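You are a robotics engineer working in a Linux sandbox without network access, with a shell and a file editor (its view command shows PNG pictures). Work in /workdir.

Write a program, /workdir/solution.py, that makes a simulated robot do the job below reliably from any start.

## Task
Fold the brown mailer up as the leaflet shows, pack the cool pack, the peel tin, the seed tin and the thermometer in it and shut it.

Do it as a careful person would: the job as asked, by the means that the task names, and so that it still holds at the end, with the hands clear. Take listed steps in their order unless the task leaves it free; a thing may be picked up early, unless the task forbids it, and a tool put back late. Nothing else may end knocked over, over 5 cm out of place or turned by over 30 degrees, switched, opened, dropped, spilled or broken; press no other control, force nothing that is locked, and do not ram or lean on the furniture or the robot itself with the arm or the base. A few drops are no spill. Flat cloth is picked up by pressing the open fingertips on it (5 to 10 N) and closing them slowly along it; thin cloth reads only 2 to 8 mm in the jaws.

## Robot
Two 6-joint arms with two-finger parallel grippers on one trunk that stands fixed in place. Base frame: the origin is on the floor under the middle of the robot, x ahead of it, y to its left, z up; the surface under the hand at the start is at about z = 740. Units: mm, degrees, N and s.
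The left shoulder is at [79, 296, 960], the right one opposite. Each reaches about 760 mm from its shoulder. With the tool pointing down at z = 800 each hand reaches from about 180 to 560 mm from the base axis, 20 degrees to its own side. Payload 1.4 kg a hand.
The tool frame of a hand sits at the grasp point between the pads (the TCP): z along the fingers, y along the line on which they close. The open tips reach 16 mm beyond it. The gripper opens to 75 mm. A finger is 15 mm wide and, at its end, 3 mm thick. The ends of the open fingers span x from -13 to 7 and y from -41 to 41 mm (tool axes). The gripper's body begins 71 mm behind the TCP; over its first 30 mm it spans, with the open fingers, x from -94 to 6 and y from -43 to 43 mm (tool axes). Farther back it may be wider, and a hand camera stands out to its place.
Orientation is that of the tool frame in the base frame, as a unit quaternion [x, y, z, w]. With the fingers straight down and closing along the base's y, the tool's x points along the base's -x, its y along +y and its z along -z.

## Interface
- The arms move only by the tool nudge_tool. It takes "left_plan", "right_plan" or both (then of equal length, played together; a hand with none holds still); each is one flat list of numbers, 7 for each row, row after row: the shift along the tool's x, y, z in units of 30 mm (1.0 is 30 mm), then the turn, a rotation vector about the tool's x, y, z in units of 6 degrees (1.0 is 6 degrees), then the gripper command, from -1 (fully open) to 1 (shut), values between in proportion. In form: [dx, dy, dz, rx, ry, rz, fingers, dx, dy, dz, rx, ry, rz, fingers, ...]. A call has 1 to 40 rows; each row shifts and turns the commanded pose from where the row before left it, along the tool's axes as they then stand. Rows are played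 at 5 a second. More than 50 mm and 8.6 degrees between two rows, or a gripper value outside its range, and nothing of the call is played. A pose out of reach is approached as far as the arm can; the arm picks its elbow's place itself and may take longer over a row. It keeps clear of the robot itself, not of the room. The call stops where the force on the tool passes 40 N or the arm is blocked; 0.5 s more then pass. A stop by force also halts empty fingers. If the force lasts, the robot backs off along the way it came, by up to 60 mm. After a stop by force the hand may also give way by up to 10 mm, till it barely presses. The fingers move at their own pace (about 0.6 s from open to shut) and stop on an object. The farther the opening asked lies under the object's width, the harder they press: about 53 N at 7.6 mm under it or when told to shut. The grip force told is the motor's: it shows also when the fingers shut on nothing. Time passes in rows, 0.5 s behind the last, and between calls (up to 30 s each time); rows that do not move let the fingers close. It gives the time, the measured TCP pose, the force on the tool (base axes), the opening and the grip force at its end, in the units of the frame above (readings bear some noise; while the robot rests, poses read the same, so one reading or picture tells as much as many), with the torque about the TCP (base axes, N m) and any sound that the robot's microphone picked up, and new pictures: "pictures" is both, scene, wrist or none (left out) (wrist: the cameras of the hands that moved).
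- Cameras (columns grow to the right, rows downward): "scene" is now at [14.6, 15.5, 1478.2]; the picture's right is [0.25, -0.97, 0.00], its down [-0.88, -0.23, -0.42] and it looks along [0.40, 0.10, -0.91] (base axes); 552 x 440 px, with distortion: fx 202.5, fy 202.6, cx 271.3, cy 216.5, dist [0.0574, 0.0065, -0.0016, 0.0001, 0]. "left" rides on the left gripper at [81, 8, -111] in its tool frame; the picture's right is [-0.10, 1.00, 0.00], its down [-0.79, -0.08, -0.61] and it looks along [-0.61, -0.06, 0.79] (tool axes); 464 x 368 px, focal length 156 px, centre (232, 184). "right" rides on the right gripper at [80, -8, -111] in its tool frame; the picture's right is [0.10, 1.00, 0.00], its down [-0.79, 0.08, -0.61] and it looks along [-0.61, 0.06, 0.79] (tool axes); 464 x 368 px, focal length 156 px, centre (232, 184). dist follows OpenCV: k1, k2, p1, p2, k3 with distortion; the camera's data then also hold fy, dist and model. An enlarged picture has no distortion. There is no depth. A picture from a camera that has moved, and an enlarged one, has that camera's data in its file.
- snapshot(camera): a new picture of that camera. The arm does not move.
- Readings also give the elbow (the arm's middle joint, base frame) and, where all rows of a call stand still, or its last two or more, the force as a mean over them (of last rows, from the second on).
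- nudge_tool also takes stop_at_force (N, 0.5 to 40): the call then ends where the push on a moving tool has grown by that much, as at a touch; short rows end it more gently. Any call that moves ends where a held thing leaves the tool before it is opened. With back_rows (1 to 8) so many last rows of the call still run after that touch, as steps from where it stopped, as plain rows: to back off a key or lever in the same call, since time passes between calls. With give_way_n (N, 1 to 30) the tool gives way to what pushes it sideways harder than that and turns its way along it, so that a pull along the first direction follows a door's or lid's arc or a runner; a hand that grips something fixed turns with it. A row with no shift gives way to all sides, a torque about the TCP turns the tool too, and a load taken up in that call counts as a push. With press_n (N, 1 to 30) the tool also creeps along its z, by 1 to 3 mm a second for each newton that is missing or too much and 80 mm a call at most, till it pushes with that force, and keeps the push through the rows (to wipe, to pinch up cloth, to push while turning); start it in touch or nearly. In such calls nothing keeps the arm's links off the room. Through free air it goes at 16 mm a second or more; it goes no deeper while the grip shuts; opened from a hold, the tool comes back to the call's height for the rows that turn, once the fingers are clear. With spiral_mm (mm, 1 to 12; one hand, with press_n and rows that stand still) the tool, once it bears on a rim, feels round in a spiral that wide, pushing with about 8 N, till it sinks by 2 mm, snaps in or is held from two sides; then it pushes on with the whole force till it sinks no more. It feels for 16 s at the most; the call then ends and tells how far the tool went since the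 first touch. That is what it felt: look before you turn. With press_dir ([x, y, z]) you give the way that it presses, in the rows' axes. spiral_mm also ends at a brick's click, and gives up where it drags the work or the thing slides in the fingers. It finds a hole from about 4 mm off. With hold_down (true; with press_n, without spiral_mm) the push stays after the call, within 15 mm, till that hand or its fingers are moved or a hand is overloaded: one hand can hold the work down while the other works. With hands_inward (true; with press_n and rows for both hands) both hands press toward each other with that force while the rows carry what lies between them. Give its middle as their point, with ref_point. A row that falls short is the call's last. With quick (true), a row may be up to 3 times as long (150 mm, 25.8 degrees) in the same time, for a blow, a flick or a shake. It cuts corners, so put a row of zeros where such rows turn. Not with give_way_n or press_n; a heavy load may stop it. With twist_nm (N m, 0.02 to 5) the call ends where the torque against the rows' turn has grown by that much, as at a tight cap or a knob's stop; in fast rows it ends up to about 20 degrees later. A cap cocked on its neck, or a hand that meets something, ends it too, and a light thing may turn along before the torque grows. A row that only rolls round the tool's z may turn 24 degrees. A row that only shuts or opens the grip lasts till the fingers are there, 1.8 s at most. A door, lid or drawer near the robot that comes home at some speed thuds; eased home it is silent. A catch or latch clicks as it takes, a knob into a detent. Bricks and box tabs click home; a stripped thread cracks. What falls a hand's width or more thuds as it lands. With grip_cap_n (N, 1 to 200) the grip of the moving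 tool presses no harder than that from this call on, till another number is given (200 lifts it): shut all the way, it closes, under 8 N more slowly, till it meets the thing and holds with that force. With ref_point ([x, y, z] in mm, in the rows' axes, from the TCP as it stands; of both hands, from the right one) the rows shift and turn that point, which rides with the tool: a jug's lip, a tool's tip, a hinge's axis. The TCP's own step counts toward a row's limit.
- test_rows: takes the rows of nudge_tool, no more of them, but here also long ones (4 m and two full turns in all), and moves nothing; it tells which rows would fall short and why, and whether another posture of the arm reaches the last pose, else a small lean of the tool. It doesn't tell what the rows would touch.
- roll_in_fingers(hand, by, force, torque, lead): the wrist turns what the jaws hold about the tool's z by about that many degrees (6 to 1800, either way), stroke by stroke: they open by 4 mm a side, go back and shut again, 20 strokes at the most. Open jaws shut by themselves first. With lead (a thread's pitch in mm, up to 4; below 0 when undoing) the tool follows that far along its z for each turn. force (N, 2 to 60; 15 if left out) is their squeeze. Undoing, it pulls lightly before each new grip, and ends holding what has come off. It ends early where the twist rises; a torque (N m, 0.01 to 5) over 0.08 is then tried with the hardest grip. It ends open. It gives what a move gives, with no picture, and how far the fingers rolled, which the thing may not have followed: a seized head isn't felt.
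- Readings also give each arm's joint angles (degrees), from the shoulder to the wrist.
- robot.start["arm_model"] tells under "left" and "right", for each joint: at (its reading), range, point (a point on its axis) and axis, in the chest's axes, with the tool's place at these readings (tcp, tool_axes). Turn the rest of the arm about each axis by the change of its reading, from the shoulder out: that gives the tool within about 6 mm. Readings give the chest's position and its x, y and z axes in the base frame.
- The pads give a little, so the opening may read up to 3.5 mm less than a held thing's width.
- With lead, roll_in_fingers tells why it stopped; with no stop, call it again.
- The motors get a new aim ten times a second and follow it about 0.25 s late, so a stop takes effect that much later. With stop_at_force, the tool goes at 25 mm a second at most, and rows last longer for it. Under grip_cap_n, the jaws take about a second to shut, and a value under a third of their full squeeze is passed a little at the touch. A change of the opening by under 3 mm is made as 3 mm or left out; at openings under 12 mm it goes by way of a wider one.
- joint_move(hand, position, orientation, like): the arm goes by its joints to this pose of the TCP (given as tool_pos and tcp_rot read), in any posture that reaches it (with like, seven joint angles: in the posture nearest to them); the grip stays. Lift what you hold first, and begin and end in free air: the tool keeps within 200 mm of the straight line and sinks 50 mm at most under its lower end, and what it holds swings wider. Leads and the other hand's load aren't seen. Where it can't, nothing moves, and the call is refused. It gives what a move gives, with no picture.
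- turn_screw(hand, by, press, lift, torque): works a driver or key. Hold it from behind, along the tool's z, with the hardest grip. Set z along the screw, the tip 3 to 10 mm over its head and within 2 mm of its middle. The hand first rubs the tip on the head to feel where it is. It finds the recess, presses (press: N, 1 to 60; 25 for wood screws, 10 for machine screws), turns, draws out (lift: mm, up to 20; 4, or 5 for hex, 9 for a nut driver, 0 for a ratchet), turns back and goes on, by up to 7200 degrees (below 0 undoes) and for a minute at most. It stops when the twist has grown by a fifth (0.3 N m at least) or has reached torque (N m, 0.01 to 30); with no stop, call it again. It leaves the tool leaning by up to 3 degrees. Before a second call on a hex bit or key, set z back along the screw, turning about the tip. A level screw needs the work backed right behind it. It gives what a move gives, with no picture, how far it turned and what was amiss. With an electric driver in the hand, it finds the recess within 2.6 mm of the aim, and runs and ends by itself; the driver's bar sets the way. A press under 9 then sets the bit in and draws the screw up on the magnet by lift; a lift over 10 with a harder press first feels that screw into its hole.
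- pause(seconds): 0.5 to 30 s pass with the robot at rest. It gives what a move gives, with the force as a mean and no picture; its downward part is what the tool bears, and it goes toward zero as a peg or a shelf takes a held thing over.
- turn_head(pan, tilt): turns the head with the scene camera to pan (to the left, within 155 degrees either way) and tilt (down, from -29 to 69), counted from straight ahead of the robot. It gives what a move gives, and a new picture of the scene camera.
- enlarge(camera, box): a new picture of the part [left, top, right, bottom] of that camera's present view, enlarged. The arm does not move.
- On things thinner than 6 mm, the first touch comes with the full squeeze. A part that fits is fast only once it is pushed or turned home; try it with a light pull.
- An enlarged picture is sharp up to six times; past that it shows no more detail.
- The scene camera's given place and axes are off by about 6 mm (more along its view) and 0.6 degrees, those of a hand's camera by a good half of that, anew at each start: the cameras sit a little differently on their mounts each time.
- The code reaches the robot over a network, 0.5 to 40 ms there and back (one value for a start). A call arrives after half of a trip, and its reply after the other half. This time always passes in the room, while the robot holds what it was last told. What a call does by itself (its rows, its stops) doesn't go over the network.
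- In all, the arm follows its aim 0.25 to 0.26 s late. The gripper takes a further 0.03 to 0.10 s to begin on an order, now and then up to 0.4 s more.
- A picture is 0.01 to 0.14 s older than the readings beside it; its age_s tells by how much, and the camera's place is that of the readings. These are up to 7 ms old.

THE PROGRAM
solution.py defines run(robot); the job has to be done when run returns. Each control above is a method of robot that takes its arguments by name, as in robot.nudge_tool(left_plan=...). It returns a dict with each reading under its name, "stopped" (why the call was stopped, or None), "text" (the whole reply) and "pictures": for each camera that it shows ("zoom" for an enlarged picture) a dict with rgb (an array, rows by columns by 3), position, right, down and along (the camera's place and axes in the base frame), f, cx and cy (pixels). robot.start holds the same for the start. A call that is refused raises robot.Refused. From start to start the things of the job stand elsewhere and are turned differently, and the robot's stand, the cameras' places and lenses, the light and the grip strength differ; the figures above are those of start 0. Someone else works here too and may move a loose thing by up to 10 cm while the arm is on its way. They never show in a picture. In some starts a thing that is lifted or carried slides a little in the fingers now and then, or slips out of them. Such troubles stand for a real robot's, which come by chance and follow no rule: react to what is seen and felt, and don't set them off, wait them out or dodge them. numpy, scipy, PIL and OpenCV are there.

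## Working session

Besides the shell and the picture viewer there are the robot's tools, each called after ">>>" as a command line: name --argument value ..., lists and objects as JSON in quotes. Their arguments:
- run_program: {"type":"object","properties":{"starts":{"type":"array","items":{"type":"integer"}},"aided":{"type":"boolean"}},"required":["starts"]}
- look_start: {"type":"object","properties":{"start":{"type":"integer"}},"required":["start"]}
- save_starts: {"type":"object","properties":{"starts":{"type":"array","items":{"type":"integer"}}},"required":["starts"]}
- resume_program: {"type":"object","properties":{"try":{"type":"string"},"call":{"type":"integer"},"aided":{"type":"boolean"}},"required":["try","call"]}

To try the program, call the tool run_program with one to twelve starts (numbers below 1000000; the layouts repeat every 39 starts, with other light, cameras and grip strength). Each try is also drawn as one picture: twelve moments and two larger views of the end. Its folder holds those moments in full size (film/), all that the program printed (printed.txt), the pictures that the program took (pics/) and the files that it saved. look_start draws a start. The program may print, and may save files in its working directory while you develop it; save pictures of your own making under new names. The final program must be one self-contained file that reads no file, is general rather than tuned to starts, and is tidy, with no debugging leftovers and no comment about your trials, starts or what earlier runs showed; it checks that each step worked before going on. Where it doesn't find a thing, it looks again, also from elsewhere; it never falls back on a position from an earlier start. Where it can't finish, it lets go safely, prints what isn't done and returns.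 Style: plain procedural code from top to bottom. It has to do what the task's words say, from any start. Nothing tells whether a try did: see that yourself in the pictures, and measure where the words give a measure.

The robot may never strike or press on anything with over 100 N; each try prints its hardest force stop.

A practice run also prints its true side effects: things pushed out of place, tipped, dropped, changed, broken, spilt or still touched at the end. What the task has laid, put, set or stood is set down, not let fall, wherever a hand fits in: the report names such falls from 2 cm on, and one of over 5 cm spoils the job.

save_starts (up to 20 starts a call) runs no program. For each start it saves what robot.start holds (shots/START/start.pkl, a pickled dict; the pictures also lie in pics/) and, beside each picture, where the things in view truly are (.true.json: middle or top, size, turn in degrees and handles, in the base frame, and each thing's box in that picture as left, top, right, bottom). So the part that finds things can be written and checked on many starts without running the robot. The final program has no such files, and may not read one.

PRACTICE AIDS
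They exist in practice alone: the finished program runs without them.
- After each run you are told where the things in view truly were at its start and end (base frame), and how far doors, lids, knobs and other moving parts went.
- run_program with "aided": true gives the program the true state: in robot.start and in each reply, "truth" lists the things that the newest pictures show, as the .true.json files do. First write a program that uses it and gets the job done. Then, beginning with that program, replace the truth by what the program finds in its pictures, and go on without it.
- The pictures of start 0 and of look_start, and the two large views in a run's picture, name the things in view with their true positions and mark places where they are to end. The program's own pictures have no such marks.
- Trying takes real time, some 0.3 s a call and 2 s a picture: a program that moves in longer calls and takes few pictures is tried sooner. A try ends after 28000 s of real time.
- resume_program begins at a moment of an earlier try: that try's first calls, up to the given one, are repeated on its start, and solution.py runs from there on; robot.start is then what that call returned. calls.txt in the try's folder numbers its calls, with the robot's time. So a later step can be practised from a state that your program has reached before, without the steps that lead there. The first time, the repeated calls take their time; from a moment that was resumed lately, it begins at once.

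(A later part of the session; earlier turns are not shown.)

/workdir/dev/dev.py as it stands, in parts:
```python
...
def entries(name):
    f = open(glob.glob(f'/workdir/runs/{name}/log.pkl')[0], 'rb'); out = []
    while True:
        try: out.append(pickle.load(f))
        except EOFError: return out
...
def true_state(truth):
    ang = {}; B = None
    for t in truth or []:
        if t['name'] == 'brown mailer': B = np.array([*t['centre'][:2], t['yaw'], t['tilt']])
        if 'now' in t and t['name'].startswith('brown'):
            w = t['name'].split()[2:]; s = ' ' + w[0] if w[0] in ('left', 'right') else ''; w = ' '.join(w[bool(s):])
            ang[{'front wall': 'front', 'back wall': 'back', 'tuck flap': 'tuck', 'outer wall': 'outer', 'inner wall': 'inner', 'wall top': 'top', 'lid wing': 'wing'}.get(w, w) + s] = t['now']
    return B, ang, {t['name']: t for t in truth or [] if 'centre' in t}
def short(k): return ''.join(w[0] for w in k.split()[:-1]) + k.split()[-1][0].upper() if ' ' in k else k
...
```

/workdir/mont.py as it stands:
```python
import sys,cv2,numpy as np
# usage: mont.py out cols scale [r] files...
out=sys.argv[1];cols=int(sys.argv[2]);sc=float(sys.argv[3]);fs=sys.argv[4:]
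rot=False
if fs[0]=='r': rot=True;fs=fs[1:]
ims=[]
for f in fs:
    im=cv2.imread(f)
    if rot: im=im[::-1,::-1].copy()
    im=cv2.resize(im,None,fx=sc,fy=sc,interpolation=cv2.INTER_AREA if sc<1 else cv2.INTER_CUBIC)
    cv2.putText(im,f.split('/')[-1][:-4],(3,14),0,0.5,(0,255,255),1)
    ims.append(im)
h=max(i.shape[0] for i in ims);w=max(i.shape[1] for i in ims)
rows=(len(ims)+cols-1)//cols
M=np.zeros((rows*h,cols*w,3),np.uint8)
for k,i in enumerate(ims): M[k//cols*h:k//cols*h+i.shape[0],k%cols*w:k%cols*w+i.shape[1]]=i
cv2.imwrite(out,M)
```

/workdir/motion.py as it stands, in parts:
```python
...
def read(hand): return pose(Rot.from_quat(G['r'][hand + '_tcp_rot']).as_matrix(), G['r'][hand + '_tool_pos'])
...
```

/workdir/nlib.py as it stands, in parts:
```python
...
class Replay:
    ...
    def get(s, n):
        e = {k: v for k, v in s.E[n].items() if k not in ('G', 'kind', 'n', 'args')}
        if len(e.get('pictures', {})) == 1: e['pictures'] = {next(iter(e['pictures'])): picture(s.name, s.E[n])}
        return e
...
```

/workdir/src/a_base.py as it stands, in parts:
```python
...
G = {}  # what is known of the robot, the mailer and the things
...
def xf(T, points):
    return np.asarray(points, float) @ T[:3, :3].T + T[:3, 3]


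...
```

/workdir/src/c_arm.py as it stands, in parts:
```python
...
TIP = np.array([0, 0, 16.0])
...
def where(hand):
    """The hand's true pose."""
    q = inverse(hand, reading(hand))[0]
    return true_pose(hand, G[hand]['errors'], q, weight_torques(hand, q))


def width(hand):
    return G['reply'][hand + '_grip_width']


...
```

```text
truly, parts that move: brown mailer lid turns from 90 (shut) to 0 (open) degrees: -0 at the start, -49 to 91.1 on the way, 91.1 at the end; brown mailer front wall turns from 90 (shut) to 0 (open) degrees: 0 at the start, 0 to 149.2 on the way, 89.1 at the end; brown mailer tuck flap turns from 90 (shut) to 0 (open) degrees: -0 at the start, -0 to 130.6 on the way, 88.5 at the end; brown mailer left lid wing turns from 90 (shut) to 0 (open) degrees: 0 at the start, 0 to 158.8 on the way, 94 at the end; brown mailer right front ear turns from 90 (shut) to 0 (open) degrees: -0 at the start, -37.6 to 148.4 on the way, 89.5 at the end; brown mailer back wall turns from 90 (shut) to 0 (open) degrees: -0 at the start, -0.1 to 148.1 on the way, 91.3 at the end; brown mailer right lid wing turns from 90 (shut) to 0 (open) degrees: 0 at the start, -7 to 162.9 on the way, 96.4 at the end; brown mailer left back ear turns from 90 (shut) to 0 (open) degrees: 0 at the start, -27.8 to 143.4 on the way, 89.5 at the end
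279 STOPPED stopped in row 4 (right hand): the held thing left the tool; the commanded pose 
302 STOPPED stopped in row 1 (left hand): the force on the tool passed its limit at 40 N (th
302 FAILED lifting the left inner wall stopped in row 1 (left hand): the force on the tool passed its limit at 40 N (the readings are from after the stop); the commanded pose is now the measured one
308 AGAIN lifting the left inner wall
313 STOPPED stopped in row 1 (left hand): the force on the tool passed its limit at 40 N (th
313 FAILED lifting the left inner wall stopped in row 1 (left hand): the force on the tool passed its limit at 40 N (the readings are from after the stop); the commanded pose is now the measured one
319 AGAIN lifting the left inner wall
350 STOPPED stopped in row 8 (left hand): the held thing left the tool; the commanded pose i
The mailer is folded, packed and shut.

start 58: the program ran to its end; ended at 1058 s after 584 calls; force stops 4, the hardest at 40 N; side effects: none; picture: runs/113_start58/film.png
truly, at the start (base frame, mm): brown mailer middle [387.0, -90.0, 741.0], turned -86.0 degrees; cool pack middle [481.0, 183.0, 749.0], turned 70.0 degrees; brown mailer inside top [391.0, -90.0, 743.0], turned -86.0 degrees; peel tin middle [263.0, 197.0, 749.0], turned -123.0 degrees; seed tin middle [561.0, -302.0, 749.0], turned 132.0 degrees; thermometer middle [310.0, -372.0, 748.0], turned 103.0 degrees; brown mailer right front ear middle [312.0, -211.0, 741.0], turned to -0.0 degrees (shut 90.0, open 0.0); brown mailer right outer wall middle [396.0, -212.0, 741.0], turned to -0.0 degrees (shut 90.0, open 0.0); brown mailer right wall top middle [399.0, -244.0, 741.0], turned to 0.0 degrees (shut 90.0, open 0.0); brown mailer right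 inner wall middle [401.0, -276.0, 741.0], turned to 0.0 degrees (shut 90.0, open 0.0); brown mailer front wall middle [302.0, -97.0, 741.0], turned to 0.0 degrees (shut 90.0, open 0.0); brown mailer right back ear middle [480.0, -198.0, 741.0], turned to 0.0 degrees (shut 90.0, open 0.0); brown mailer left front ear middle [294.0, 18.0, 741.0], turned to -0.0 degrees (shut 90.0, open 0.0); brown mailer left wall top middle [375.0, 64.0, 741.0], turned to 0.0 degrees (shut 90.0, open 0.0); brown mailer left inner wall middle [372.0, 96.0, 741.0], turned to 0.0 degrees (shut 90.0, open 0.0); brown mailer left outer wall middle [377.0, 32.0, 741.0], turned to -0.0 degrees (shut 90.0, open 0.0)
truly, at the end (base frame, mm): brown mailer middle [409.0, 1.0, 741.0], turned -86.0 degrees; brown mailer left wall top middle [403.0, 91.0, 799.0], turned to 93.0 degrees (shut 90.0, open 0.0); brown mailer right wall top middle [415.0, -89.0, 800.0], turned to 87.5 degrees (shut 90.0, open 0.0); brown mailer right front ear middle [383.0, -91.0, 770.0], turned to 89.5 degrees (shut 90.0, open 0.0); brown mailer left front ear middle [371.0, 89.0, 770.0], turned to 89.5 degrees (shut 90.0, open 0.0); brown mailer left outer wall middle [403.0, 94.0, 771.0], turned to 89.5 degrees (shut 90.0, open 0.0); brown mailer right outer wall middle [415.0, -92.0, 771.0], turned to 89.5 degrees (shut 90.0, open 0.0); brown mailer left inner wall middle [403.0, 87.0, 771.0], turned to 86.3 degrees (shut 90.0, open 0.0); brown mailer right inner wall middle [415.0, -85.0, 771.0], turned to 91.7 degrees (shut 90.0, open 0.0); brown mailer left lid wing middle [404.0, 81.0, 776.0], turned to 94.2 degrees (shut 90.0, open 0.0); brown mailer right lid wing middle [414.0, -78.0, 776.0], turned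 to 96.8 degrees (shut 90.0, open 0.0); brown mailer front wall middle [352.0, -3.0, 770.0], turned to 89.1 degrees (shut 90.0, open 0.0); brown mailer tuck flap middle [355.0, -3.0, 769.0], turned to 88.4 degrees (shut 90.0, open 0.0); brown mailer lid middle [409.0, 1.0, 797.0], turned to 91.1 degrees (shut 90.0, open 0.0); brown mailer back wall middle [465.0, 5.0, 771.0], turned to 91.3 degrees (shut 90.0, open 0.0)
truly, parts that move: brown mailer right front ear turns from 90 (shut) to 0 (open) degrees: -0 at the start, -27.9 to 147 on the way, 89.5 at the end; brown mailer right outer wall turns from 90 (shut) to 0 (open) degrees: -0 at the start, -0.2 to 90.5 on the way, 89.5 at the end; brown mailer right wall top turns from 90 (shut) to 0 (open) degrees: 0 at the start, -0.3 to 89.7 on the way, 87.5 at the end; brown mailer right inner wall turns from 90 (shut) to 0 (open) degrees: 0 at the start, 0 to 110.7 on the way, 91.7 at the end; brown mailer front wall turns from 90 (shut) to 0 (open) degrees: 0 at the start, -0.2 to 146.5 on the way, 89.1 at the end; brown mailer right back ear turns from 90 (shut) to 0 (open) degrees: 0 at the start, -27.8 to 143.4 on the way, 89.5 at the end; brown mailer left front ear turns from 90 (shut) to 0 (open) degrees: -0 at the start, -27.9 to 149.1 on the way, 89.5 at the end; brown mailer left wall top turns from 90 (shut) to 0 (open) degrees: 0 at the start, -0.3 to 99.3 on the way, 93 at the end
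116 AGAIN sliding the blank into place
129 AGAIN sliding the blank into place
133 STOPPED stopped in row 1 (right hand): the arm was blocked (hand on something outside); 
133 FAILED sliding the blank into place stopped in row 1 (right hand): the arm was blocked (hand on something outside); the commanded pose is now the measured one
141 AGAIN sliding the blank into place
246 STOPPED stopped in row 13 (left hand): the force on the tool passed its limit at 40 N (t
308 STOPPED stopped in row 1 (right hand): the force on the tool passed its limit at 40 N (t
308 FAILED lifting the right inner wall stopped in row 1 (right hand): the force on the tool passed its limit at 40 N (the readings are from after the stop); the commanded pose is now the measured one
314 AGAIN lifting the right inner wall
319 STOPPED stopped in row 1 (right hand): the force on the tool passed its limit at 40 N (t
319 FAILED lifting the right inner wall stopped in row 1 (right hand): the force on the tool passed its limit at 40 N (the readings are from after the stop); the commanded pose is now the measured one
325 AGAIN lifting the right inner wall
330 STOPPED stopped in row 1 (right hand): the force on the tool passed its limit at 40 N (t
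330 FAILED lifting the right inner wall stopped in row 1 (right hand): the force on the tool passed its limit at 40 N (the readings are from after the stop); the commanded pose is now the measured one
336 AGAIN lifting the right inner wall
369 STOPPED stopped in row 4 (right hand): the held thing left the tool; the commanded pose 
The mailer is folded, packed and shut.

start 59: the program ran to its end; ended at 979 s after 538 calls; force stops 0; side effects: none; picture: runs/113_start59/film.png
truly, at the start (base frame, mm): brown mailer middle [356.0, 3.0, 741.0], turned 16.0 degrees; cool pack middle [250.0, 310.0, 749.0], turned 170.0 degrees; brown mailer inside top [355.0, 6.0, 743.0], turned 16.0 degrees; peel tin middle [576.0, 310.0, 749.0], turned 18.0 degrees; seed tin middle [506.0, -219.0, 749.0], turned 147.0 degrees; thermometer middle [245.0, -253.0, 748.0], turned 177.0 degrees; brown mailer lid middle [311.0, 166.0, 741.0], turned to -0.0 degrees (shut 90.0, open 0.0); brown mailer back wall middle [333.0, 85.0, 741.0], turned to -0.0 degrees (shut 90.0, open 0.0); brown mailer left front ear middle [268.0, -109.0, 741.0], turned to -0.0 degrees (shut 90.0, open 0.0); brown mailer front wall middle [379.0, -80.0, 741.0], turned to 0.0 degrees (shut 90.0, open 0.0); brown mailer left lid wing middle [211.0, 139.0, 741.0], turned to 0.0 degrees (shut 90.0, open 0.0); brown mailer left outer wall middle [238.0, -30.0, 741.0], turned to -0.0 degrees (shut 90.0, open 0.0); brown mailer left back ear middle [223.0, 53.0, 741.0], turned to 0.0 degrees (shut 90.0, open 0.0); brown mailer right lid wing middle [410.0, 194.0, 741.0], turned to 0.0 degrees (shut 90.0, open 0.0); brown mailer tuck flap middle [289.0, 243.0, 741.0], turned to -0.0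 degrees (shut 90.0, open 0.0); brown mailer left wall top middle [207.0, -39.0, 741.0], turned to -0.0 degrees (shut 90.0, open 0.0)
truly, at the end (base frame, mm): brown mailer middle [403.0, 4.0, 741.0], turned -92.0 degrees; brown mailer left wall top middle [407.0, 95.0, 799.0], turned to 92.8 degrees (shut 90.0, open 0.0); brown mailer left front ear middle [375.0, 96.0, 770.0], turned to 89.5 degrees (shut 90.0, open 0.0); brown mailer left outer wall middle [407.0, 98.0, 771.0], turned to 89.5 degrees (shut 90.0, open 0.0); brown mailer right wall top middle [400.0, -86.0, 799.0], turned to 91.4 degrees (shut 90.0, open 0.0); brown mailer right front ear middle [368.0, -84.0, 770.0], turned to 89.5 degrees (shut 90.0, open 0.0); brown mailer left inner wall middle [407.0, 91.0, 771.0], turned to 86.4 degrees (shut 90.0, open 0.0); brown mailer left lid wing middle [407.0, 84.0, 776.0], turned to 96.5 degrees (shut 90.0, open 0.0); brown mailer right outer wall middle [400.0, -89.0, 771.0], turned to 89.5 degrees (shut 90.0, open 0.0); brown mailer right inner wall middle [400.0, -82.0, 771.0], turned to 87.9 degrees (shut 90.0, open 0.0); brown mailer right lid wing middle [401.0, -75.0, 776.0], turned to 96.8 degrees (shut 90.0, open 0.0); brown mailer front wall middle [347.0, 7.0, 770.0], turned to 89.1 degrees (shut 90.0, open 0.0); brown mailer tuck flap middle [350.0, 7.0, 769.0], turned to 88.5 degrees (shut 90.0, open 0.0); brown mailer lid middle [404.0, 4.0, 797.0], turned to 91.1 degrees (shut 90.0, open 0.0); brown mailer back wall middle [459.0, 2.0, 771.0], turned to 91.3 degrees (shut 90.0, open 0.0)
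truly, parts that move: brown mailer lid turns from 90 (shut) to 0 (open) degrees: -0 at the start, -49.8 to 91.1 on the way, 91.1 at the end; brown mailer back wall turns from 90 (shut) to 0 (open) degrees: -0 at the start, -0.2 to 148.1 on the way, 91.3 at the end; brown mailer left front ear turns from 90 (shut) to 0 (open) degrees: -0 at the start, -48.5 to 155.4 on the way, 89.5 at the end; brown mailer front wall turns from 90 (shut) to 0 (open) degrees: 0 at the start, 0 to 151.9 on the way, 89.1 at the end; brown mailer left lid wing turns from 90 (shut) to 0 (open) degrees: 0 at the start, 0 to 163.7 on the way, 96.5 at the end; brown mailer left outer wall turns from 90 (shut) to 0 (open) degrees: -0 at the start, -0.2 to 90.5 on the way, 89.5 at the end; brown mailer left back ear turns from 90 (shut) to 0 (open) degrees: 0 at the start, -27.8 to 145 on the way, 89.5 at the end; brown mailer right lid wing turns from 90 (shut) to 0 (open) degrees: 0 at the start, -5.7 to 164.7 on the way, 96.8 at the end
316 STOPPED stopped in row 4 (right hand): the held thing left the tool; the commanded pose 
318 STOPPED stopped in row 7 (right hand): the held thing left the tool; the commanded pose 
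518 STOPPED stopped in row 15 (right hand): the held thing left the tool; the commanded pose
522 STOPPED stopped in row 2 (right hand): the held thing left the tool; the commanded pose 
The mailer is folded, packed and shut.

start 60: the program ran to its end; ended at 837 s after 440 calls; force stops 1, the hardest at 42 N; side effects: none; picture: runs/113_start60/film.png
truly, at the start (base frame, mm): brown mailer middle [389.0, -7.0, 741.0], turned 41.0 degrees; cool pack middle [386.0, 360.0, 749.0], turned -120.0 degrees; brown mailer inside top [387.0, -4.0, 743.0], turned 41.0 degrees; peel tin middle [610.0, 251.0, 749.0], turned 120.0 degrees; seed tin middle [529.0, -241.0, 749.0], turned 27.0 degrees; thermometer middle [424.0, -229.0, 748.0], turned -109.0 degrees; brown mailer right lid wing middle [356.0, 190.0, 741.0], turned to 0.0 degrees (shut 90.0, open 0.0); brown mailer right back ear middle [421.0, 132.0, 741.0], turned to 0.0 degrees (shut 90.0, open 0.0); brown mailer lid middle [278.0, 121.0, 741.0], turned to -0.0 degrees (shut 90.0, open 0.0); brown mailer back wall middle [333.0, 58.0, 741.0], turned to -0.0 degrees (shut 90.0, open 0.0); brown mailer tuck flap middle [226.0, 182.0, 741.0], turned to -0.0 degrees (shut 90.0, open 0.0); brown mailer right outer wall middle [482.0, 73.0, 741.0], turned to -0.0 degrees (shut 90.0, open 0.0); brown mailer right wall top middle [506.0, 95.0, 741.0], turned to 0.0 degrees (shut 90.0, open 0.0); brown mailer right inner wall middle [530.0, 115.0, 741.0], turned to 0.0 degrees (shut 90.0, open 0.0); brown mailer left lid wing middle [200.0, 54.0, 741.0], turned to 0.0 degrees (shut 90.0, open 0.0); brown mailer left back ear middle [247.0, -18.0, 741.0], turned to 0.0 degrees (shut 90.0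, open 0.0)
truly, at the end (base frame, mm): brown mailer middle [331.0, -339.0, 790.0], turned -157.0 degrees; cool pack middle [386.0, 360.0, 749.0], turned -120.0 degrees; brown mailer inside top [332.0, -342.0, 787.0], turned -157.0 degrees; peel tin middle [480.0, 430.0, 749.0], turned 136.0 degrees; seed tin middle [429.0, -405.0, 749.0], turned 44.0 degrees; thermometer middle [334.0, -463.0, 748.0], turned 179.0 degrees; brown mailer front wall middle [328.0, -333.0, 856.0], turned to 81.6 degrees (shut 90.0, open 0.0); brown mailer right front ear middle [249.0, -383.0, 836.0], turned to 85.1 degrees (shut 90.0, open 0.0); brown mailer left front ear middle [418.0, -310.0, 837.0], turned to 86.8 degrees (shut 90.0, open 0.0); brown mailer right inner wall middle [258.0, -428.0, 821.0], turned to 71.5 degrees (shut 90.0, open 0.0); brown mailer right outer wall middle [237.0, -401.0, 801.0], turned to 52.2 degrees (shut 90.0, open 0.0); brown mailer right wall top middle [229.0, -429.0, 815.0], turned to 37.6 degrees (shut 90.0, open 0.0); brown mailer right back ear middle [264.0, -419.0, 774.0], turned to 82.8 degrees (shut 90.0, open 0.0); brown mailer back wall middle [354.0, -391.0, 751.0], turned to 79.1 degrees (shut 90.0, open 0.0); brown mailer left outer wall middle [443.0, -290.0, 791.0], turned to 0.4 degrees (shut 90.0, open 0.0); brown mailer left back ear middle [435.0, -345.0, 775.0], turned to 83.3 degrees (shut 90.0, open 0.0)
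truly, parts that move: brown mailer right lid wing turns from 90 (shut) to 0 (open) degrees: 0 at the start, -7.1 to 2.7 on the way, 1 at the end; brown mailer right back ear turns from 90 (shut) to 0 (open) degrees: 0 at the start, -24 to 141.6 on the way, 82.8 at the end; brown mailer lid turns from 90 (shut) to 0 (open) degrees: -0 at the start, -47.1 to 6.2 on the way, -23.1 at the end; brown mailer back wall turns from 90 (shut) to 0 (open) degrees: -0 at the start, -0.1 to 146.4 on the way, 79.1 at the end; brown mailer tuck flap turns from 90 (shut) to 0 (open) degrees: -0 at the start, -0 to 44.1 on the way, 17.3 at the end; brown mailer right outer wall turns from 90 (shut) to 0 (open) degrees: -0 at the start, -0.2 to 91.2 on the way, 52.2 at the end; brown mailer right wall top turns from 90 (shut) to 0 (open) degrees: 0 at the start, -0.2 to 69.6 on the way, 37.6 at the end; brown mailer right inner wall turns from 90 (shut) to 0 (open) degrees: 0 at the start, 0 to 120.9 on the way, 71.5 at the end
111 AGAIN sliding the blank into place
322 AGAIN folding the right side wall
349 AGAIN folding the right side wall
375 AGAIN folding the right side wall
401 AGAIN folding the right side wall
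415 STOPPED stopped in row 16 (right hand): the force on the tool passed its limit at 42 N (
415 FAILED folding the right side wall stopped in row 16 (right hand): the force on the tool passed its limit at 42 N (the readings are from after the stop); the commanded pose is now the measured one
Gave up at folding the right side wall. Not done: the right side wall, the left side wall, packing, shutting the mailer

start 62: the program ran to its end; ended at 1034 s after 577 calls; force stops 0; side effects: none; picture: runs/113_start62/film.png
truly, at the start (base frame, mm): brown mailer middle [303.0, -31.0, 741.0], turned -142.0 degrees; cool pack middle [293.0, 180.0, 749.0], turned -122.0 degrees; brown mailer inside top [306.0, -34.0, 743.0], turned -142.0 degrees; peel tin middle [359.0, 291.0, 749.0], turned 53.0 degrees; seed tin middle [426.0, -335.0, 749.0], turned -100.0 degrees; thermometer middle [231.0, -273.0, 748.0], turned 95.0 degrees; brown mailer left front ear middle [341.0, 106.0, 741.0], turned to -0.0 degrees (shut 90.0, open 0.0); brown mailer front wall middle [250.0, 36.0, 741.0], turned to 0.0 degrees (shut 90.0, open 0.0); brown mailer left outer wall middle [399.0, 45.0, 741.0], turned to -0.0 degrees (shut 90.0, open 0.0); brown mailer left wall top middle [425.0, 65.0, 741.0], turned to 0.0 degrees (shut 90.0, open 0.0); brown mailer left inner wall middle [450.0, 85.0, 741.0], turned to 0.0 degrees (shut 90.0, open 0.0); brown mailer right lid wing middle [328.0, -229.0, 741.0], turned to 0.0 degrees (shut 90.0, open 0.0); brown mailer right back ear middle [265.0, -168.0, 741.0], turned to 0.0 degrees (shut 90.0, open 0.0); brown mailer lid middle [408.0, -164.0, 741.0], turned to -0.0 degrees (shut 90.0, open 0.0); brown mailer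 left back ear middle [445.0, -26.0, 741.0], turned to 0.0 degrees (shut 90.0, open 0.0); brown mailer back wall middle [356.0, -98.0, 741.0], turned to -0.0 degrees (shut 90.0, open 0.0)
truly, at the end (base frame, mm): brown mailer middle [400.0, 0.0, 741.0], turned -90.0 degrees; brown mailer left wall top middle [401.0, 90.0, 799.0], turned to 93.1 degrees (shut 90.0, open 0.0); brown mailer right wall top middle [400.0, -90.0, 800.0], turned to 84.8 degrees (shut 90.0, open 0.0); brown mailer left front ear middle [369.0, 90.0, 770.0], turned to 89.5 degrees (shut 90.0, open 0.0); brown mailer right front ear middle [368.0, -90.0, 770.0], turned to 89.5 degrees (shut 90.0, open 0.0); brown mailer left outer wall middle [401.0, 94.0, 771.0], turned to 89.5 degrees (shut 90.0, open 0.0); brown mailer right outer wall middle [400.0, -93.0, 771.0], turned to 89.5 degrees (shut 90.0, open 0.0); brown mailer left inner wall middle [401.0, 86.0, 771.0], turned to 86.1 degrees (shut 90.0, open 0.0); brown mailer right inner wall middle [400.0, -86.0, 772.0], turned to 94.4 degrees (shut 90.0, open 0.0); brown mailer left lid wing middle [401.0, 80.0, 776.0], turned to 95.7 degrees (shut 90.0, open 0.0); brown mailer right lid wing middle [400.0, -80.0, 776.0], turned to 95.1 degrees (shut 90.0, open 0.0); brown mailer front wall middle [343.0, 0.0, 770.0], turned to 89.1 degrees (shut 90.0, open 0.0); brown mailer tuck flap middle [346.0, 0.0, 769.0], turned to 88.5 degrees (shut 90.0, open 0.0); brown mailer lid middle [401.0, 0.0, 797.0], turned to 91.1 degrees (shut 90.0, open 0.0); brown mailer back wall middle [456.0, 0.0, 771.0], turned to 91.3 degrees (shut 90.0, open 0.0)
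truly, parts that move: brown mailer left front ear turns from 90 (shut) to 0 (open) degrees: -0 at the start, -31.3 to 150.9 on the way, 89.5 at the end; brown mailer front wall turns from 90 (shut) to 0 (open) degrees: 0 at the start, -0.1 to 147.7 on the way, 89.1 at the end; brown mailer left outer wall turns from 90 (shut) to 0 (open) degrees: -0 at the start, -0.2 to 90.5 on the way, 89.5 at the end; brown mailer left wall top turns from 90 (shut) to 0 (open) degrees: 0 at the start, -1.2 to 99.3 on the way, 93.1 at the end; brown mailer left inner wall turns from 90 (shut) to 0 (open) degrees: 0 at the start, 0 to 109.6 on the way, 86.1 at the end; brown mailer right lid wing turns from 90 (shut) to 0 (open) degrees: 0 at the start, 0 to 164.3 on the way, 95.1 at the end; brown mailer right back ear turns from 90 (shut) to 0 (open) degrees: 0 at the start, -33.1 to 143.9 on the way, 89.5 at the end; brown mailer lid turns from 90 (shut) to 0 (open) degrees: -0 at the start, -49.5 to 91.1 on the way, 91.1 at the end
136 AGAIN sliding the blank into place
194 AGAIN lifting the front wall
220 STOPPED stopped in row 6 (right hand): the held thing left the tool; the commanded pose 
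395 STOPPED stopped in row 7 (left hand): the held thing left the tool; the commanded pose i
557 STOPPED stopped in row 15 (right hand): the held thing left the tool; the commanded pose
561 STOPPED stopped in row 2 (right hand): the held thing left the tool; the commanded pose 
The mailer is folded, packed and shut.

start 91: the program ran to its end; ended at 1003 s after 544 calls; force stops 0; side effects: none; picture: runs/113_start91/film.png
truly, at the start (base frame, mm): brown mailer middle [472.0, -59.0, 741.0], turned -77.0 degrees; cool pack middle [552.0, 259.0, 749.0], turned -160.0 degrees; brown mailer inside top [476.0, -58.0, 743.0], turned -77.0 degrees; peel tin middle [692.0, 362.0, 749.0], turned -152.0 degrees; seed tin middle [466.0, -368.0, 749.0], turned 3.0 degrees; thermometer middle [380.0, -319.0, 748.0], turned 174.0 degrees; brown mailer right front ear middle [415.0, -189.0, 741.0], turned to -0.0 degrees (shut 90.0, open 0.0); brown mailer front wall middle [389.0, -77.0, 741.0], turned to 0.0 degrees (shut 90.0, open 0.0); brown mailer right outer wall middle [499.0, -178.0, 741.0], turned to -0.0 degrees (shut 90.0, open 0.0); brown mailer right wall top middle [506.0, -210.0, 741.0], turned to 0.0 degrees (shut 90.0, open 0.0); brown mailer right inner wall middle [513.0, -241.0, 741.0], turned to 0.0 degrees (shut 90.0, open 0.0); brown mailer left front ear middle [365.0, 35.0, 741.0], turned to -0.0 degrees (shut 90.0, open 0.0); brown mailer right back ear middle [579.0, -152.0, 741.0], turned to 0.0 degrees (shut 90.0, open 0.0); brown mailer back wall middle [556.0, -40.0, 741.0], turned to -0.0 degrees (shut 90.0, open 0.0); brown mailer left outer wall middle [445.0, 61.0, 741.0], turned to -0.0 degrees (shut 90.0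, open 0.0); brown mailer left wall top middle [438.0, 92.0, 741.0], turned to 0.0 degrees (shut 90.0, open 0.0)
truly, at the end (base frame, mm): brown mailer middle [392.0, 6.0, 741.0], turned -88.0 degrees; brown mailer left wall top middle [388.0, 96.0, 799.0], turned to 92.8 degrees (shut 90.0, open 0.0); brown mailer left front ear middle [356.0, 95.0, 770.0], turned to 89.5 degrees (shut 90.0, open 0.0); brown mailer right wall top middle [395.0, -85.0, 800.0], turned to 85.5 degrees (shut 90.0, open 0.0); brown mailer right front ear middle [363.0, -86.0, 770.0], turned to 89.5 degrees (shut 90.0, open 0.0); brown mailer left outer wall middle [388.0, 99.0, 771.0], turned to 89.5 degrees (shut 90.0, open 0.0); brown mailer right outer wall middle [395.0, -88.0, 771.0], turned to 89.5 degrees (shut 90.0, open 0.0); brown mailer left inner wall middle [389.0, 92.0, 771.0], turned to 86.5 degrees (shut 90.0, open 0.0); brown mailer left lid wing middle [389.0, 86.0, 776.0], turned to 95.4 degrees (shut 90.0, open 0.0); brown mailer right inner wall middle [395.0, -81.0, 772.0], turned to 93.8 degrees (shut 90.0, open 0.0); brown mailer right lid wing middle [395.0, -74.0, 776.0], turned to 95.8 degrees (shut 90.0, open 0.0); brown mailer front wall middle [335.0, 4.0, 770.0], turned to 89.1 degrees (shut 90.0, open 0.0); brown mailer tuck flap middle [338.0, 4.0, 769.0], turned to 88.5 degrees (shut 90.0, open 0.0); brown mailer lid middle [392.0, 6.0, 797.0], turned to 91.1 degrees (shut 90.0, open 0.0); brown mailer back wall middle [448.0, 8.0, 771.0], turned to 91.3 degrees (shut 90.0, open 0.0)
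truly, parts that move: brown mailer right front ear turns from 90 (shut) to 0 (open) degrees: -0 at the start, -37.3 to 147.9 on the way, 89.5 at the end; brown mailer front wall turns from 90 (shut) to 0 (open) degrees: 0 at the start, 0 to 149.1 on the way, 89.1 at the end; brown mailer right outer wall turns from 90 (shut) to 0 (open) degrees: -0 at the start, -0.2 to 90.4 on the way, 89.5 at the end; brown mailer right wall top turns from 90 (shut) to 0 (open) degrees: 0 at the start, -0.3 to 86.2 on the way, 85.5 at the end; brown mailer right inner wall turns from 90 (shut) to 0 (open) degrees: 0 at the start, 0 to 113 on the way, 93.8 at the end; brown mailer left front ear turns from 90 (shut) to 0 (open) degrees: -0 at the start, -37.3 to 149.4 on the way, 89.5 at the end; brown mailer right back ear turns from 90 (shut) to 0 (open) degrees: 0 at the start, -33.3 to 139.7 on the way, 89.5 at the end; brown mailer back wall turns from 90 (shut) to 0 (open) degrees: -0 at the start, -0.1 to 149.4 on the way, 91.3 at the end
111 AGAIN sliding the blank into place
119 AGAIN sliding the blank into place
127 AGAIN sliding the blank into place
194 STOPPED stopped in row 6 (left hand): the held thing left the tool; the commanded pose i
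299 STOPPED stopped in row 5 (right hand): the held thing left the tool; the commanded pose 
The mailer is folded, packed and shut.

start 63: the program ran to its end; ended at 1003 s after 550 calls; force stops 0; side effects: none; picture: runs/113_start63/film.png
truly, at the start (base frame, mm): brown mailer middle [415.0, -8.0, 741.0], turned -72.0 degrees; cool pack middle [483.0, 480.0, 749.0], turned -146.0 degrees; brown mailer inside top [419.0, -6.0, 743.0], turned -72.0 degrees; peel tin middle [507.0, 230.0, 749.0], turned -20.0 degrees; seed tin middle [605.0, -152.0, 749.0], turned -138.0 degrees; thermometer middle [508.0, -347.0, 748.0], turned -20.0 degrees; brown mailer left inner wall middle [357.0, 169.0, 741.0], turned to 0.0 degrees (shut 90.0, open 0.0); brown mailer right front ear middle [372.0, -143.0, 741.0], turned to -0.0 degrees (shut 90.0, open 0.0); brown mailer left wall top middle [367.0, 139.0, 741.0], turned to 0.0 degrees (shut 90.0, open 0.0); brown mailer right inner wall middle [474.0, -185.0, 741.0], turned to 0.0 degrees (shut 90.0, open 0.0); brown mailer right wall top middle [464.0, -155.0, 741.0], turned to 0.0 degrees (shut 90.0, open 0.0); brown mailer left outer wall middle [377.0, 109.0, 741.0], turned to -0.0 degrees (shut 90.0, open 0.0)
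truly, at the end (base frame, mm): brown mailer middle [407.0, 11.0, 741.0], turned -90.0 degrees; brown mailer left wall top middle [407.0, 101.0, 799.0], turned to 92.8 degrees (shut 90.0, open 0.0); brown mailer left front ear middle [375.0, 101.0, 770.0], turned to 89.5 degrees (shut 90.0, open 0.0); brown mailer left outer wall middle [407.0, 104.0, 771.0], turned to 89.5 degrees (shut 90.0, open 0.0); brown mailer left inner wall middle [407.0, 97.0, 771.0], turned to 86.5 degrees (shut 90.0, open 0.0); brown mailer right wall top middle [406.0, -79.0, 799.0], turned to 91.9 degrees (shut 90.0, open 0.0); brown mailer left lid wing middle [407.0, 91.0, 776.0], turned to 94.7 degrees (shut 90.0, open 0.0); brown mailer right front ear middle [374.0, -79.0, 770.0], turned to 89.5 degrees (shut 90.0, open 0.0); brown mailer right outer wall middle [406.0, -83.0, 771.0], turned to 89.5 degrees (shut 90.0, open 0.0); brown mailer right inner wall middle [406.0, -76.0, 771.0], turned to 87.4 degrees (shut 90.0, open 0.0); brown mailer right lid wing middle [407.0, -69.0, 776.0], turned to 95.2 degrees (shut 90.0, open 0.0); brown mailer front wall middle [350.0, 11.0, 770.0], turned to 89.1 degrees (shut 90.0, open 0.0); brown mailer tuck flap middle [353.0, 11.0, 769.0], turned to 88.5 degrees (shut 90.0, open 0.0); brown mailer lid middle [407.0, 11.0, 797.0], turned to 91.1 degrees (shut 90.0, open 0.0); brown mailer back wall middle [463.0, 11.0, 771.0], turned to 91.3 degrees (shut 90.0, open 0.0)
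truly, parts that move: brown mailer left inner wall turns from 90 (shut) to 0 (open) degrees: 0 at the start, 0 to 108.8 on the way, 86.5 at the end; brown mailer right front ear turns from 90 (shut) to 0 (open) degrees: -0 at the start, -35.3 to 147.1 on the way, 89.5 at the end; brown mailer left wall top turns from 90 (shut) to 0 (open) degrees: 0 at the start, -0.3 to 99.3 on the way, 92.8 at the end; brown mailer right inner wall turns from 90 (shut) to 0 (open) degrees: 0 at the start, -0.1 to 110.4 on the way, 87.4 at the end; brown mailer right wall top turns from 90 (shut) to 0 (open) degrees: 0 at the start, -0.2 to 94 on the way, 91.9 at the end; brown mailer left outer wall turns from 90 (shut) to 0 (open) degrees: -0 at the start, -0.5 to 90.5 on the way, 89.5 at the end; brown mailer right outer wall turns from 90 (shut) to 0 (open) degrees: -0 at the start, -0.2 to 90.4 on the way, 89.5 at the end; brown mailer left back ear turns from 90 (shut) to 0 (open) degrees: 0 at the start, -27.8 to 144.4 on the way, 89.5 at the end
111 AGAIN sliding the blank into place
119 AGAIN sliding the blank into place
176 AGAIN lifting the front wall
329 STOPPED stopped in row 8 (right hand): the held thing left the tool; the commanded pose 
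531 STOPPED stopped in row 1 (right hand): the held thing left the tool; the commanded pose 
533 STOPPED stopped in row 2 (right hand): the held thing left the tool; the commanded pose 
535 STOPPED stopped in row 2 (right hand): the held thing left the tool; the commanded pose 
The mailer is folded, packed and shut.

start 61: the program ran to its end; ended at 145 s after 114 calls; force stops 0; side effects: none; picture: runs/113_start61/film.png
truly, at the start (base frame, mm): brown mailer middle [491.0, 126.0, 741.0], turned -116.0 degrees; cool pack middle [465.0, 388.0, 749.0], turned -63.0 degrees; brown mailer inside top [494.0, 124.0, 743.0], turned -116.0 degrees; peel tin middle [591.0, 403.0, 749.0], turned -72.0 degrees; seed tin middle [416.0, -138.0, 749.0], turned 22.0 degrees; thermometer middle [488.0, -252.0, 748.0], turned -174.0 degrees; brown mailer right front ear middle [364.0, 61.0, 741.0], turned to -0.0 degrees (shut 90.0, open 0.0); brown mailer right inner wall middle [407.0, -41.0, 741.0], turned to 0.0 degrees (shut 90.0, open 0.0); brown mailer right wall top middle [422.0, -13.0, 741.0], turned to 0.0 degrees (shut 90.0, open 0.0); brown mailer right outer wall middle [436.0, 16.0, 741.0], turned to -0.0 degrees (shut 90.0, open 0.0); brown mailer front wall middle [414.0, 164.0, 741.0], turned to 0.0 degrees (shut 90.0, open 0.0); brown mailer left front ear middle [467.0, 266.0, 741.0], turned to -0.0 degrees (shut 90.0, open 0.0); brown mailer right back ear middle [515.0, -14.0, 741.0], turned to 0.0 degrees (shut 90.0, open 0.0); brown mailer left outer wall middle [545.0, 236.0, 741.0], turned to -0.0 degrees (shut 90.0, open 0.0); brown mailer back wall middle [567.0, 88.0, 741.0], turned to -0.0 degrees (shut 90.0, open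 0.0); brown mailer left wall top middle [560.0, 265.0, 741.0], turned to 0.0 degrees (shut 90.0, open 0.0)
truly, at the end (base frame, mm): brown mailer middle [491.0, 126.0, 741.0], turned -116.0 degrees; cool pack middle [465.0, 388.0, 749.0], turned -63.0 degrees; brown mailer inside top [494.0, 124.0, 743.0], turned -116.0 degrees; peel tin middle [591.0, 403.0, 749.0], turned -72.0 degrees; seed tin middle [417.0, -180.0, 762.0], turned -12.0 degrees; thermometer middle [430.0, -402.0, 748.0], turned -180.0 degrees; brown mailer left front ear middle [467.0, 266.0, 741.0], turned to -0.0 degrees (shut 90.0, open 0.0); brown mailer front wall middle [414.0, 164.0, 741.0], turned to 0.0 degrees (shut 90.0, open 0.0); brown mailer left outer wall middle [545.0, 236.0, 741.0], turned to -0.0 degrees (shut 90.0, open 0.0); brown mailer right front ear middle [364.0, 61.0, 741.0], turned to -0.0 degrees (shut 90.0, open 0.0); brown mailer left wall top middle [560.0, 265.0, 741.0], turned to 0.0 degrees (shut 90.0, open 0.0); brown mailer left inner wall middle [574.0, 293.0, 741.0], turned to 0.0 degrees (shut 90.0, open 0.0); brown mailer right inner wall middle [407.0, -41.0, 741.0], turned to 0.0 degrees (shut 90.0, open 0.0); brown mailer right wall top middle [422.0, -13.0, 741.0], turned to 0.0 degrees (shut 90.0, open 0.0); brown mailer right outer wall middle [436.0, 16.0, 741.0], turned to -0.0 degrees (shut 90.0, open 0.0); brown mailer left back ear middle [617.0, 191.0, 741.0], turned to 0.0 degrees (shut 90.0, open 0.0)
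truly, parts that move: brown mailer right front ear turns from 90 (shut) to 0 (open) degrees: -0 at the start, -0 to -0 on the way, -0 at the end; brown mailer right inner wall turns from 90 (shut) to 0 (open) degrees: 0 at the start, 0 to 0 on the way, 0 at the end; brown mailer right wall top turns from 90 (shut) to 0 (open) degrees: 0 at the start, 0 to 0 on the way, 0 at the end; brown mailer right outer wall turns from 90 (shut) to 0 (open) degrees: -0 at the start, -0 to -0 on the way, -0 at the end; brown mailer front wall turns from 90 (shut) to 0 (open) degrees: 0 at the start, 0 to 0 on the way, 0 at the end; brown mailer left front ear turns from 90 (shut) to 0 (open) degrees: -0 at the start, -0 to -0 on the way, -0 at the end; brown mailer right back ear turns from 90 (shut) to 0 (open) degrees: 0 at the start, 0 to 0 on the way, 0 at the end; brown mailer left outer wall turns from 90 (shut) to 0 (open) degrees: -0 at the start, -0 to -0 on the way, -0 at the end
72 FAILED moving the seed tin aside a bad grip
81 AGAIN moving the seed tin aside
85 FAILED moving the seed tin aside a bad grip
Gave up at the seed tin is not to be found. Not done: laying it out, the front and back walls, the right ears, the left ears, the right side wall, the left side wall, packing, shutting the mailer
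```

```bash
cd /workdir
grep -v "^[0-9]* TILTED" runs/113_start61/say.txt | tail -22 | cut -c1-170; echo; awk '/MARK turning/{f=1} f' runs/113_start60/say.txt | head -42 | cut -c1-190; grep calibrated runs/113_start60/say.txt
```

```text
61 look [ 489.  123. -116.] err [-2.4 -2.8 -0.4] tilt 0 
62 thermometer score 0.00
67 thermometer [ 430. -403.    0.    0.] true [430.0, -402.0, 748.0] -180.0 0
67 MARK moving the seed tin aside t=83
68 seed tin [ 416. -139.    0.    0.] true [416.0, -138.0, 749.0] 22.0 0
68 grip seed tin ('right', 345, 0, 30, 74)
70 near [-2.9 -3.1  0. ] 1.06
72 holds r [272.6  51.8  12.3] miss [ 1.   1.2 -0.2] F [ 3.3 -2.2  2.6] w 0.0 ff 0.1
72 FAILED moving the seed tin aside a bad grip
80 look [ 488.  123. -116.] err [-2.7 -2.8 -0.4] tilt 0 
81 seed tin score 1.19
81 seed tin [ 429. -174.    0.    0.] true [424.0, -175.0, 762.0] 22.0 81
81 AGAIN moving the seed tin aside
81 grip seed tin ('right', 345, 0, 30, 74)
83 near [ 3.3 -5.4  0. ] 1.15
85 holds r [298.2  85.8  11.9] miss [ 1.8  0.9 -0.6] F [-0.9 -0.1  2.3] w 17.4 ff 27.4
85 FAILED moving the seed tin aside a bad grip
91 look [ 488.  123. -116.] err [-2.7 -2.8 -0.4] tilt 0 
92 seed tin score 0.92
97 seed tin score 0.92
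102 seed tin score 0.92
107 seed tin score 0.92

224 MARK turning the mailer to face the robot t=360
224 TILTED left 14
235 look [391.   2. -90.] err [-7.6  3.3  1. ] tilt 0 front:89 back:79 lid:-28 tuck:18 feR:-16/-15 feL:-16/-15
235 MARK folding the right ears in t=387
253 look [391.   2. -90.] err [-7.6  3.   1. ] tilt 0 front:81 back:76 lid:-25 feR:84/85 beR:82/83
253 MARK folding the left ears in t=436
271 look [393.   2. -90.] err [-7.4  3.3  1. ] tilt 0 front:79 back:76 lid:-26 feL:87/87 beL:82/84
271 MARK lifting the right inner wall t=484
276 pinch -3.7 r [190.8 -15.6  -1.4] miss [ 5.1 -5.6 -2.2] F [ 0.7 -1.9 25.7] w 54.2 ff 9.0
279 tilted 32 50.6
287 look [392.   7. -90.] err [-7.7  3.1  1. ] tilt 0 iR:16/17
287 MARK folding the right side wall t=515
301 top r [ 79.3 -13.7  50.1] miss [ 4.2  0.3 -4.3] F [ 0.3 -2.4  5.8] w 25.6 ff 1.4
306 240 r [ 77.8 -12.6  28.8] miss [ 2.6  1.4 -1.5] F [-3.5  5.6 -4.4] w 17.4 ff 1.4
307 shut r [ 87.5 -13.4  35. ] miss [ 2.5  0.6 -1. ] F [-4.1  4.5 -6. ] w 9.6 ff 2.3
309 cap r [ 87.3 -14.3  35.4] miss [ 2.3 -0.3 -0.6] F [ 2.  -3.6  0.2] w 8.6 ff 20.2
310 seat r [ 89.1 -14.8  16.8] miss [ 4.1 -0.8 -4.2] F [-0.4 -2.2 22.4] w 9.0 ff 16.8
314 press r [ 83.9 -16.   60.2] miss [-4.3 -2.  -1.8] F [ 0.2 -2.8 21.2] w 0.0 ff 44.5
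322 look [392.   7. -90.] err [-8.5  4.1  0.7] tilt 0 front:86 back:83 lid:-24 oR:54/52 tR:15/38 iR:87/66
322 AGAIN folding the right side wall
333 240 r [ 79.  -14.4  29. ] miss [ 3.8 -0.4 -1.3] F [-3.7  4.3 -2.9] w 17.4 ff 1.5
334 shut r [ 87.9 -15.   33.8] miss [ 2.9 -1.  -2.2] F [-2.9  3.6 -6.2] w 9.4 ff 2.7
336 cap r [ 87.7 -15.3  33.8] miss [ 2.7 -1.3 -2.2] F [-1.2  1.5 -1.4] w 8.5 ff 19.5
337 seat r [ 89.4 -16.5  16.8] miss [ 4.4 -2.5 -4.2] F [ 0.5 -2.3 24.2] w 9.0 ff 19.0
341 press r [ 83.3 -16.1  60.4] miss [-4.9 -2.1 -1.6] F [-1.3 -2.3 20.5] w 0.0 ff 44.4
349 look [393.   7. -90.] err [-7.9  3.8  0.7] tilt 0 front:86 back:81 lid:-21 oR:51/52 tR:33/36 iR:75/71
349 AGAIN folding the right side wall
359 240 r [ 79.  -14.8  29. ] miss [ 3.8 -0.8 -1.3] F [-2.2  3.8 -3.3] w 16.8 ff 1.4
360 shut r [ 88.1 -15.1  33.5] miss [ 3.1 -1.1 -2.5] F [-4.5  6.  -7.7] w 9.6 ff 3.2
362 cap r [ 88.1 -15.2  33.6] miss [ 3.1 -1.2 -2.4] F [-1.3  2.1 -1.7] w 8.5 ff 20.1
363 seat r [ 88.8 -16.6  16.2] miss [ 3.8 -2.6 -4.8] F [ 0.8 -2.6 22.6] w 9.0 ff 17.9
367 press r [ 82.1 -16.5  59.8] miss [-6.1 -2.5 -2.2] F [-0.7 -2.6 20.6] w 0.0 ff 44.5
375 look [394.   6. -90.] err [-7.7  4.1  0.8] tilt 0 front:85 back:83 lid:-22 oR:52/52 tR:29/36 iR:81/72
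375 AGAIN folding the right side wall
385 240 r [ 78.1 -14.7  29.3] miss [ 2.9 -0.7 -1. ] F [-1.4  2.2 -2. ] w 17.1 ff 1.5
386 shut r [ 88.  -14.6  33.9] miss [ 3.  -0.6 -2.1] F [-3.7  4.2 -5.3] w 9.9 ff 2.8
388 cap r [ 87.9 -15.1  33.7] miss [ 2.9 -1.1 -2.3] F [-2.6  2.6 -5.6] w 8.5 ff 19.8
389 seat r [ 89.4 -15.4  15.6] miss [ 4.4 -1.4 -5.4] F [ 1.9 -2.8 23. ] w 9.0 ff 17.5
393 press r [ 83.6 -16.1  60.2] miss [-4.6 -2.1 -1.8] F [-1.9 -2.6 22.9] w 0.0 ff 40.8
401 look [395.   6. -90.] err [-8.   3.8 -0. ] tilt 0 front:85 back:84 lid:-25 oR:52/52 tR:25/36 iR:84/72
401 AGAIN folding the right side wall
411 240 r [ 78.8 -14.3  29. ] miss [ 3.6 -0.3 -1.4] F [-3.   5.2 -4.1] w 17.4 ff 1.5
32 calibrated 8 4 cost 34 eye [-4.2  6.5 11.1] [ 0.1  0.6 -0.6] [-0.6  0.2 -0.2  2.6  0.6 -1. ] [-0.  -0.4  0.2  0.2  0.1 -0.2]
149 calibrated 8 8 cost 84 eye [-2.7  2.3  8.9] [-0.2  0.5 -0.7] [-0.6 -0.  -0.   2.8  0.6 -0.8] [ 0.1 -0.  -0.2  0.4  0.  -0.1]
```

```bash
cd /workdir && python3 - <<'E'
exec(open('/workdir/nlib.py').read())
def show(name,a,b,keys):
  for e in entries(name):
    if a<=e['n']<=b and e['kind']!='mark':
        B,ang,th=true_state(e.get('truth'))
        G.update(e['G'])
        s=''
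        if 'left_tool_pos' in e:
            G['reply']=e; Bi=inv(G['B'])
            for h in ['right']: s+=f" {h[0]} {xf(Bi@where(h),TIP).round()} F {(Bi[:3,:3]@e[h+'_contact_force']).round()} w {width(h)}"
        print(e['n'],s,' '.join(f'{short(n)}:{x:.0f}' for n,x in sorted(ang.items()) if short(n) in keys), e.get('heard') or '')
show('113_start60',291,314,['oR','tR','iR','front','back','feR','beR'])
print()
show('113_start59',313,322,['oR','tR','iR','front','back','feR','beR'])
E
python3 mont.py tmp/m.png 3 1 runs/113_start61/L068_zoom.png runs/113_start61/L070_right.png runs/113_start61/L081_zoom.png
```

```text
291  r [151.  83.  53.] F [-1. -8.  3.] w 0.0 back:75 beR:83 front:79 iR:17 oR:0 tR:0 
292  r [81. 62. 33.] F [ 1. 10. -4.] w 0.0 back:92 beR:83 front:79 feR:85 oR:0 tR:0 
293  r [149.  78.  54.] F [-1. -9.  2.] w 0.0 back:84 beR:83 front:79 iR:17 oR:0 tR:0 
294  r [151. -90.  55.] F [-1.  1. -3.] w 0.0 back:84 front:79 feR:85 iR:17 oR:0 tR:0 
295  r [ 83. -62.  36.] F [ 2. -4.  5.] w 0.0 back:83 beR:83 front:92 feR:85 oR:0 tR:0 
296  r [150. -71.  56.] F [-2. -0. -3.] w 0.0 back:83 front:88 feR:85 iR:17 oR:0 tR:0 
297  r [245. -12.  51.] F [-1.  0.  1.] w 0.0 back:83 front:88 feR:85 iR:17 tR:0 
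298  r [198. -17.   7.] F [ 2.  2. -4.] w 0.0 back:83 front:88 feR:85 iR:19 oR:2 tR:2 
299  r [178. -14.  57.] F [-1. -3.  3.] w 0.0 back:82 beR:83 front:87 feR:85 iR:18 oR:31 tR:1 
300  r [101. -17.  63.] F [ 1.  2. -2.] w 25.3 back:81 beR:90 front:87 feR:90 iR:18 oR:90 tR:2 
301  r [ 91. -14.  47.] F [ 0. -2.  6.] w 25.6 back:82 beR:90 front:87 feR:90 iR:70 oR:90 tR:67 
302  r [165. -13.  59.] F [-1. -3.  2.] w 70.1 back:82 beR:83 front:87 feR:85 iR:34 oR:49 tR:33 
303  r [146. -30.  76.] F [ 0.  3. -2.] w 70.1 back:82 beR:83 front:87 feR:85 iR:34 oR:49 tR:33 
304  r [ 76. -13.  70.] F [ 5. -1. -2.] w 60.5 back:81 beR:90 front:86 feR:91 iR:34 oR:90 tR:33 
305  r [ 79. -13.  29.] F [ 3. -3.  5.] w 32.6 back:82 beR:90 front:86 feR:90 iR:80 oR:90 tR:65 
306  r [ 87. -13.  29.] F [-3.  6. -4.] w 17.4 back:82 beR:90 front:86 feR:90 iR:102 oR:90 tR:64 
307  r [ 92. -13.  35.] F [-4.  5. -6.] w 9.6 back:82 beR:90 front:86 feR:90 iR:117 oR:90 tR:62 
308  r [ 92. -14.  35.] F [-4.  6.  1.] w 8.3 back:82 beR:90 front:86 feR:90 iR:114 oR:90 tR:65 
309  r [ 92. -14.  35.] F [ 2. -4.  0.] w 8.6 back:82 beR:90 front:86 feR:90 iR:115 oR:90 tR:65 
310  r [ 94. -15.  17.] F [-0. -2. 22.] w 9.0 back:83 beR:90 front:85 feR:90 iR:110 oR:90 tR:70 
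311  r [ 88. -12.  28.] F [-1.  1. -3.] w 30.1 back:83 beR:89 front:85 feR:89 iR:101 oR:88 tR:55 
312  r [ 88. -10.  86.] F [-1.  0. -3.] w 30.1 back:83 beR:83 front:85 feR:85 iR:66 oR:52 tR:38 
313  r [ 90. -14.  86.] F [-1.  2.  0.] w 0.0 back:83 beR:83 front:85 feR:85 iR:66 oR:52 tR:38 
314  r [ 84. -16.  60.] F [ 0. -3. 21.] w 0.0 back:83 beR:101 front:85 feR:85 iR:80 oR:57 tR:39 

313  r [144. -30.  75.] F [ 1.  3. -3.] w 70.2 back:84 beR:84 front:87 feR:84 iR:21 oR:49 tR:43 
314  r [ 76. -13.  70.] F [ 5. -1. -2.] w 60.5 back:83 beR:90 front:87 feR:91 iR:20 oR:90 tR:43 
315  r [ 80. -14.  29.] F [ 3. -3.  2.] w 33.9 back:84 beR:89 front:87 feR:89 iR:58 oR:88 tR:85 
316  r [ 87. -13.  30.] F [-0.  0. -0.] w 16.8 back:84 beR:90 front:87 feR:90 iR:92 oR:90 tR:76 
317  r [ 86. -14.  30.] F [-0.  1. -3.] w 17.6 back:84 beR:90 front:87 feR:90 iR:91 oR:90 tR:76 
318  r [ 91. -15.  32.] F [-1.  2. -2.] w 9.4 back:84 beR:90 front:87 feR:90 iR:111 oR:90 tR:69 
319  r [ 91. -15.  33.] F [  0.   0. -11.] w 9.4 back:84 beR:90 front:87 feR:90 iR:111 oR:90 tR:69 
320  r [ 91. -15.  33.] F [-5.  8. -5.] w 8.6 back:84 beR:90 front:87 feR:90 iR:111 oR:90 tR:69 
321  r [ 92. -15.  33.] F [-5.  6. -4.] w 9.0 back:84 beR:90 front:87 feR:90 iR:111 oR:90 tR:69 
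322  r [ 93. -16.  18.] F [ 2. -2. 22.] w 9.4 back:87 beR:90 front:88 feR:90 iR:99 oR:90 tR:82 click, click
```

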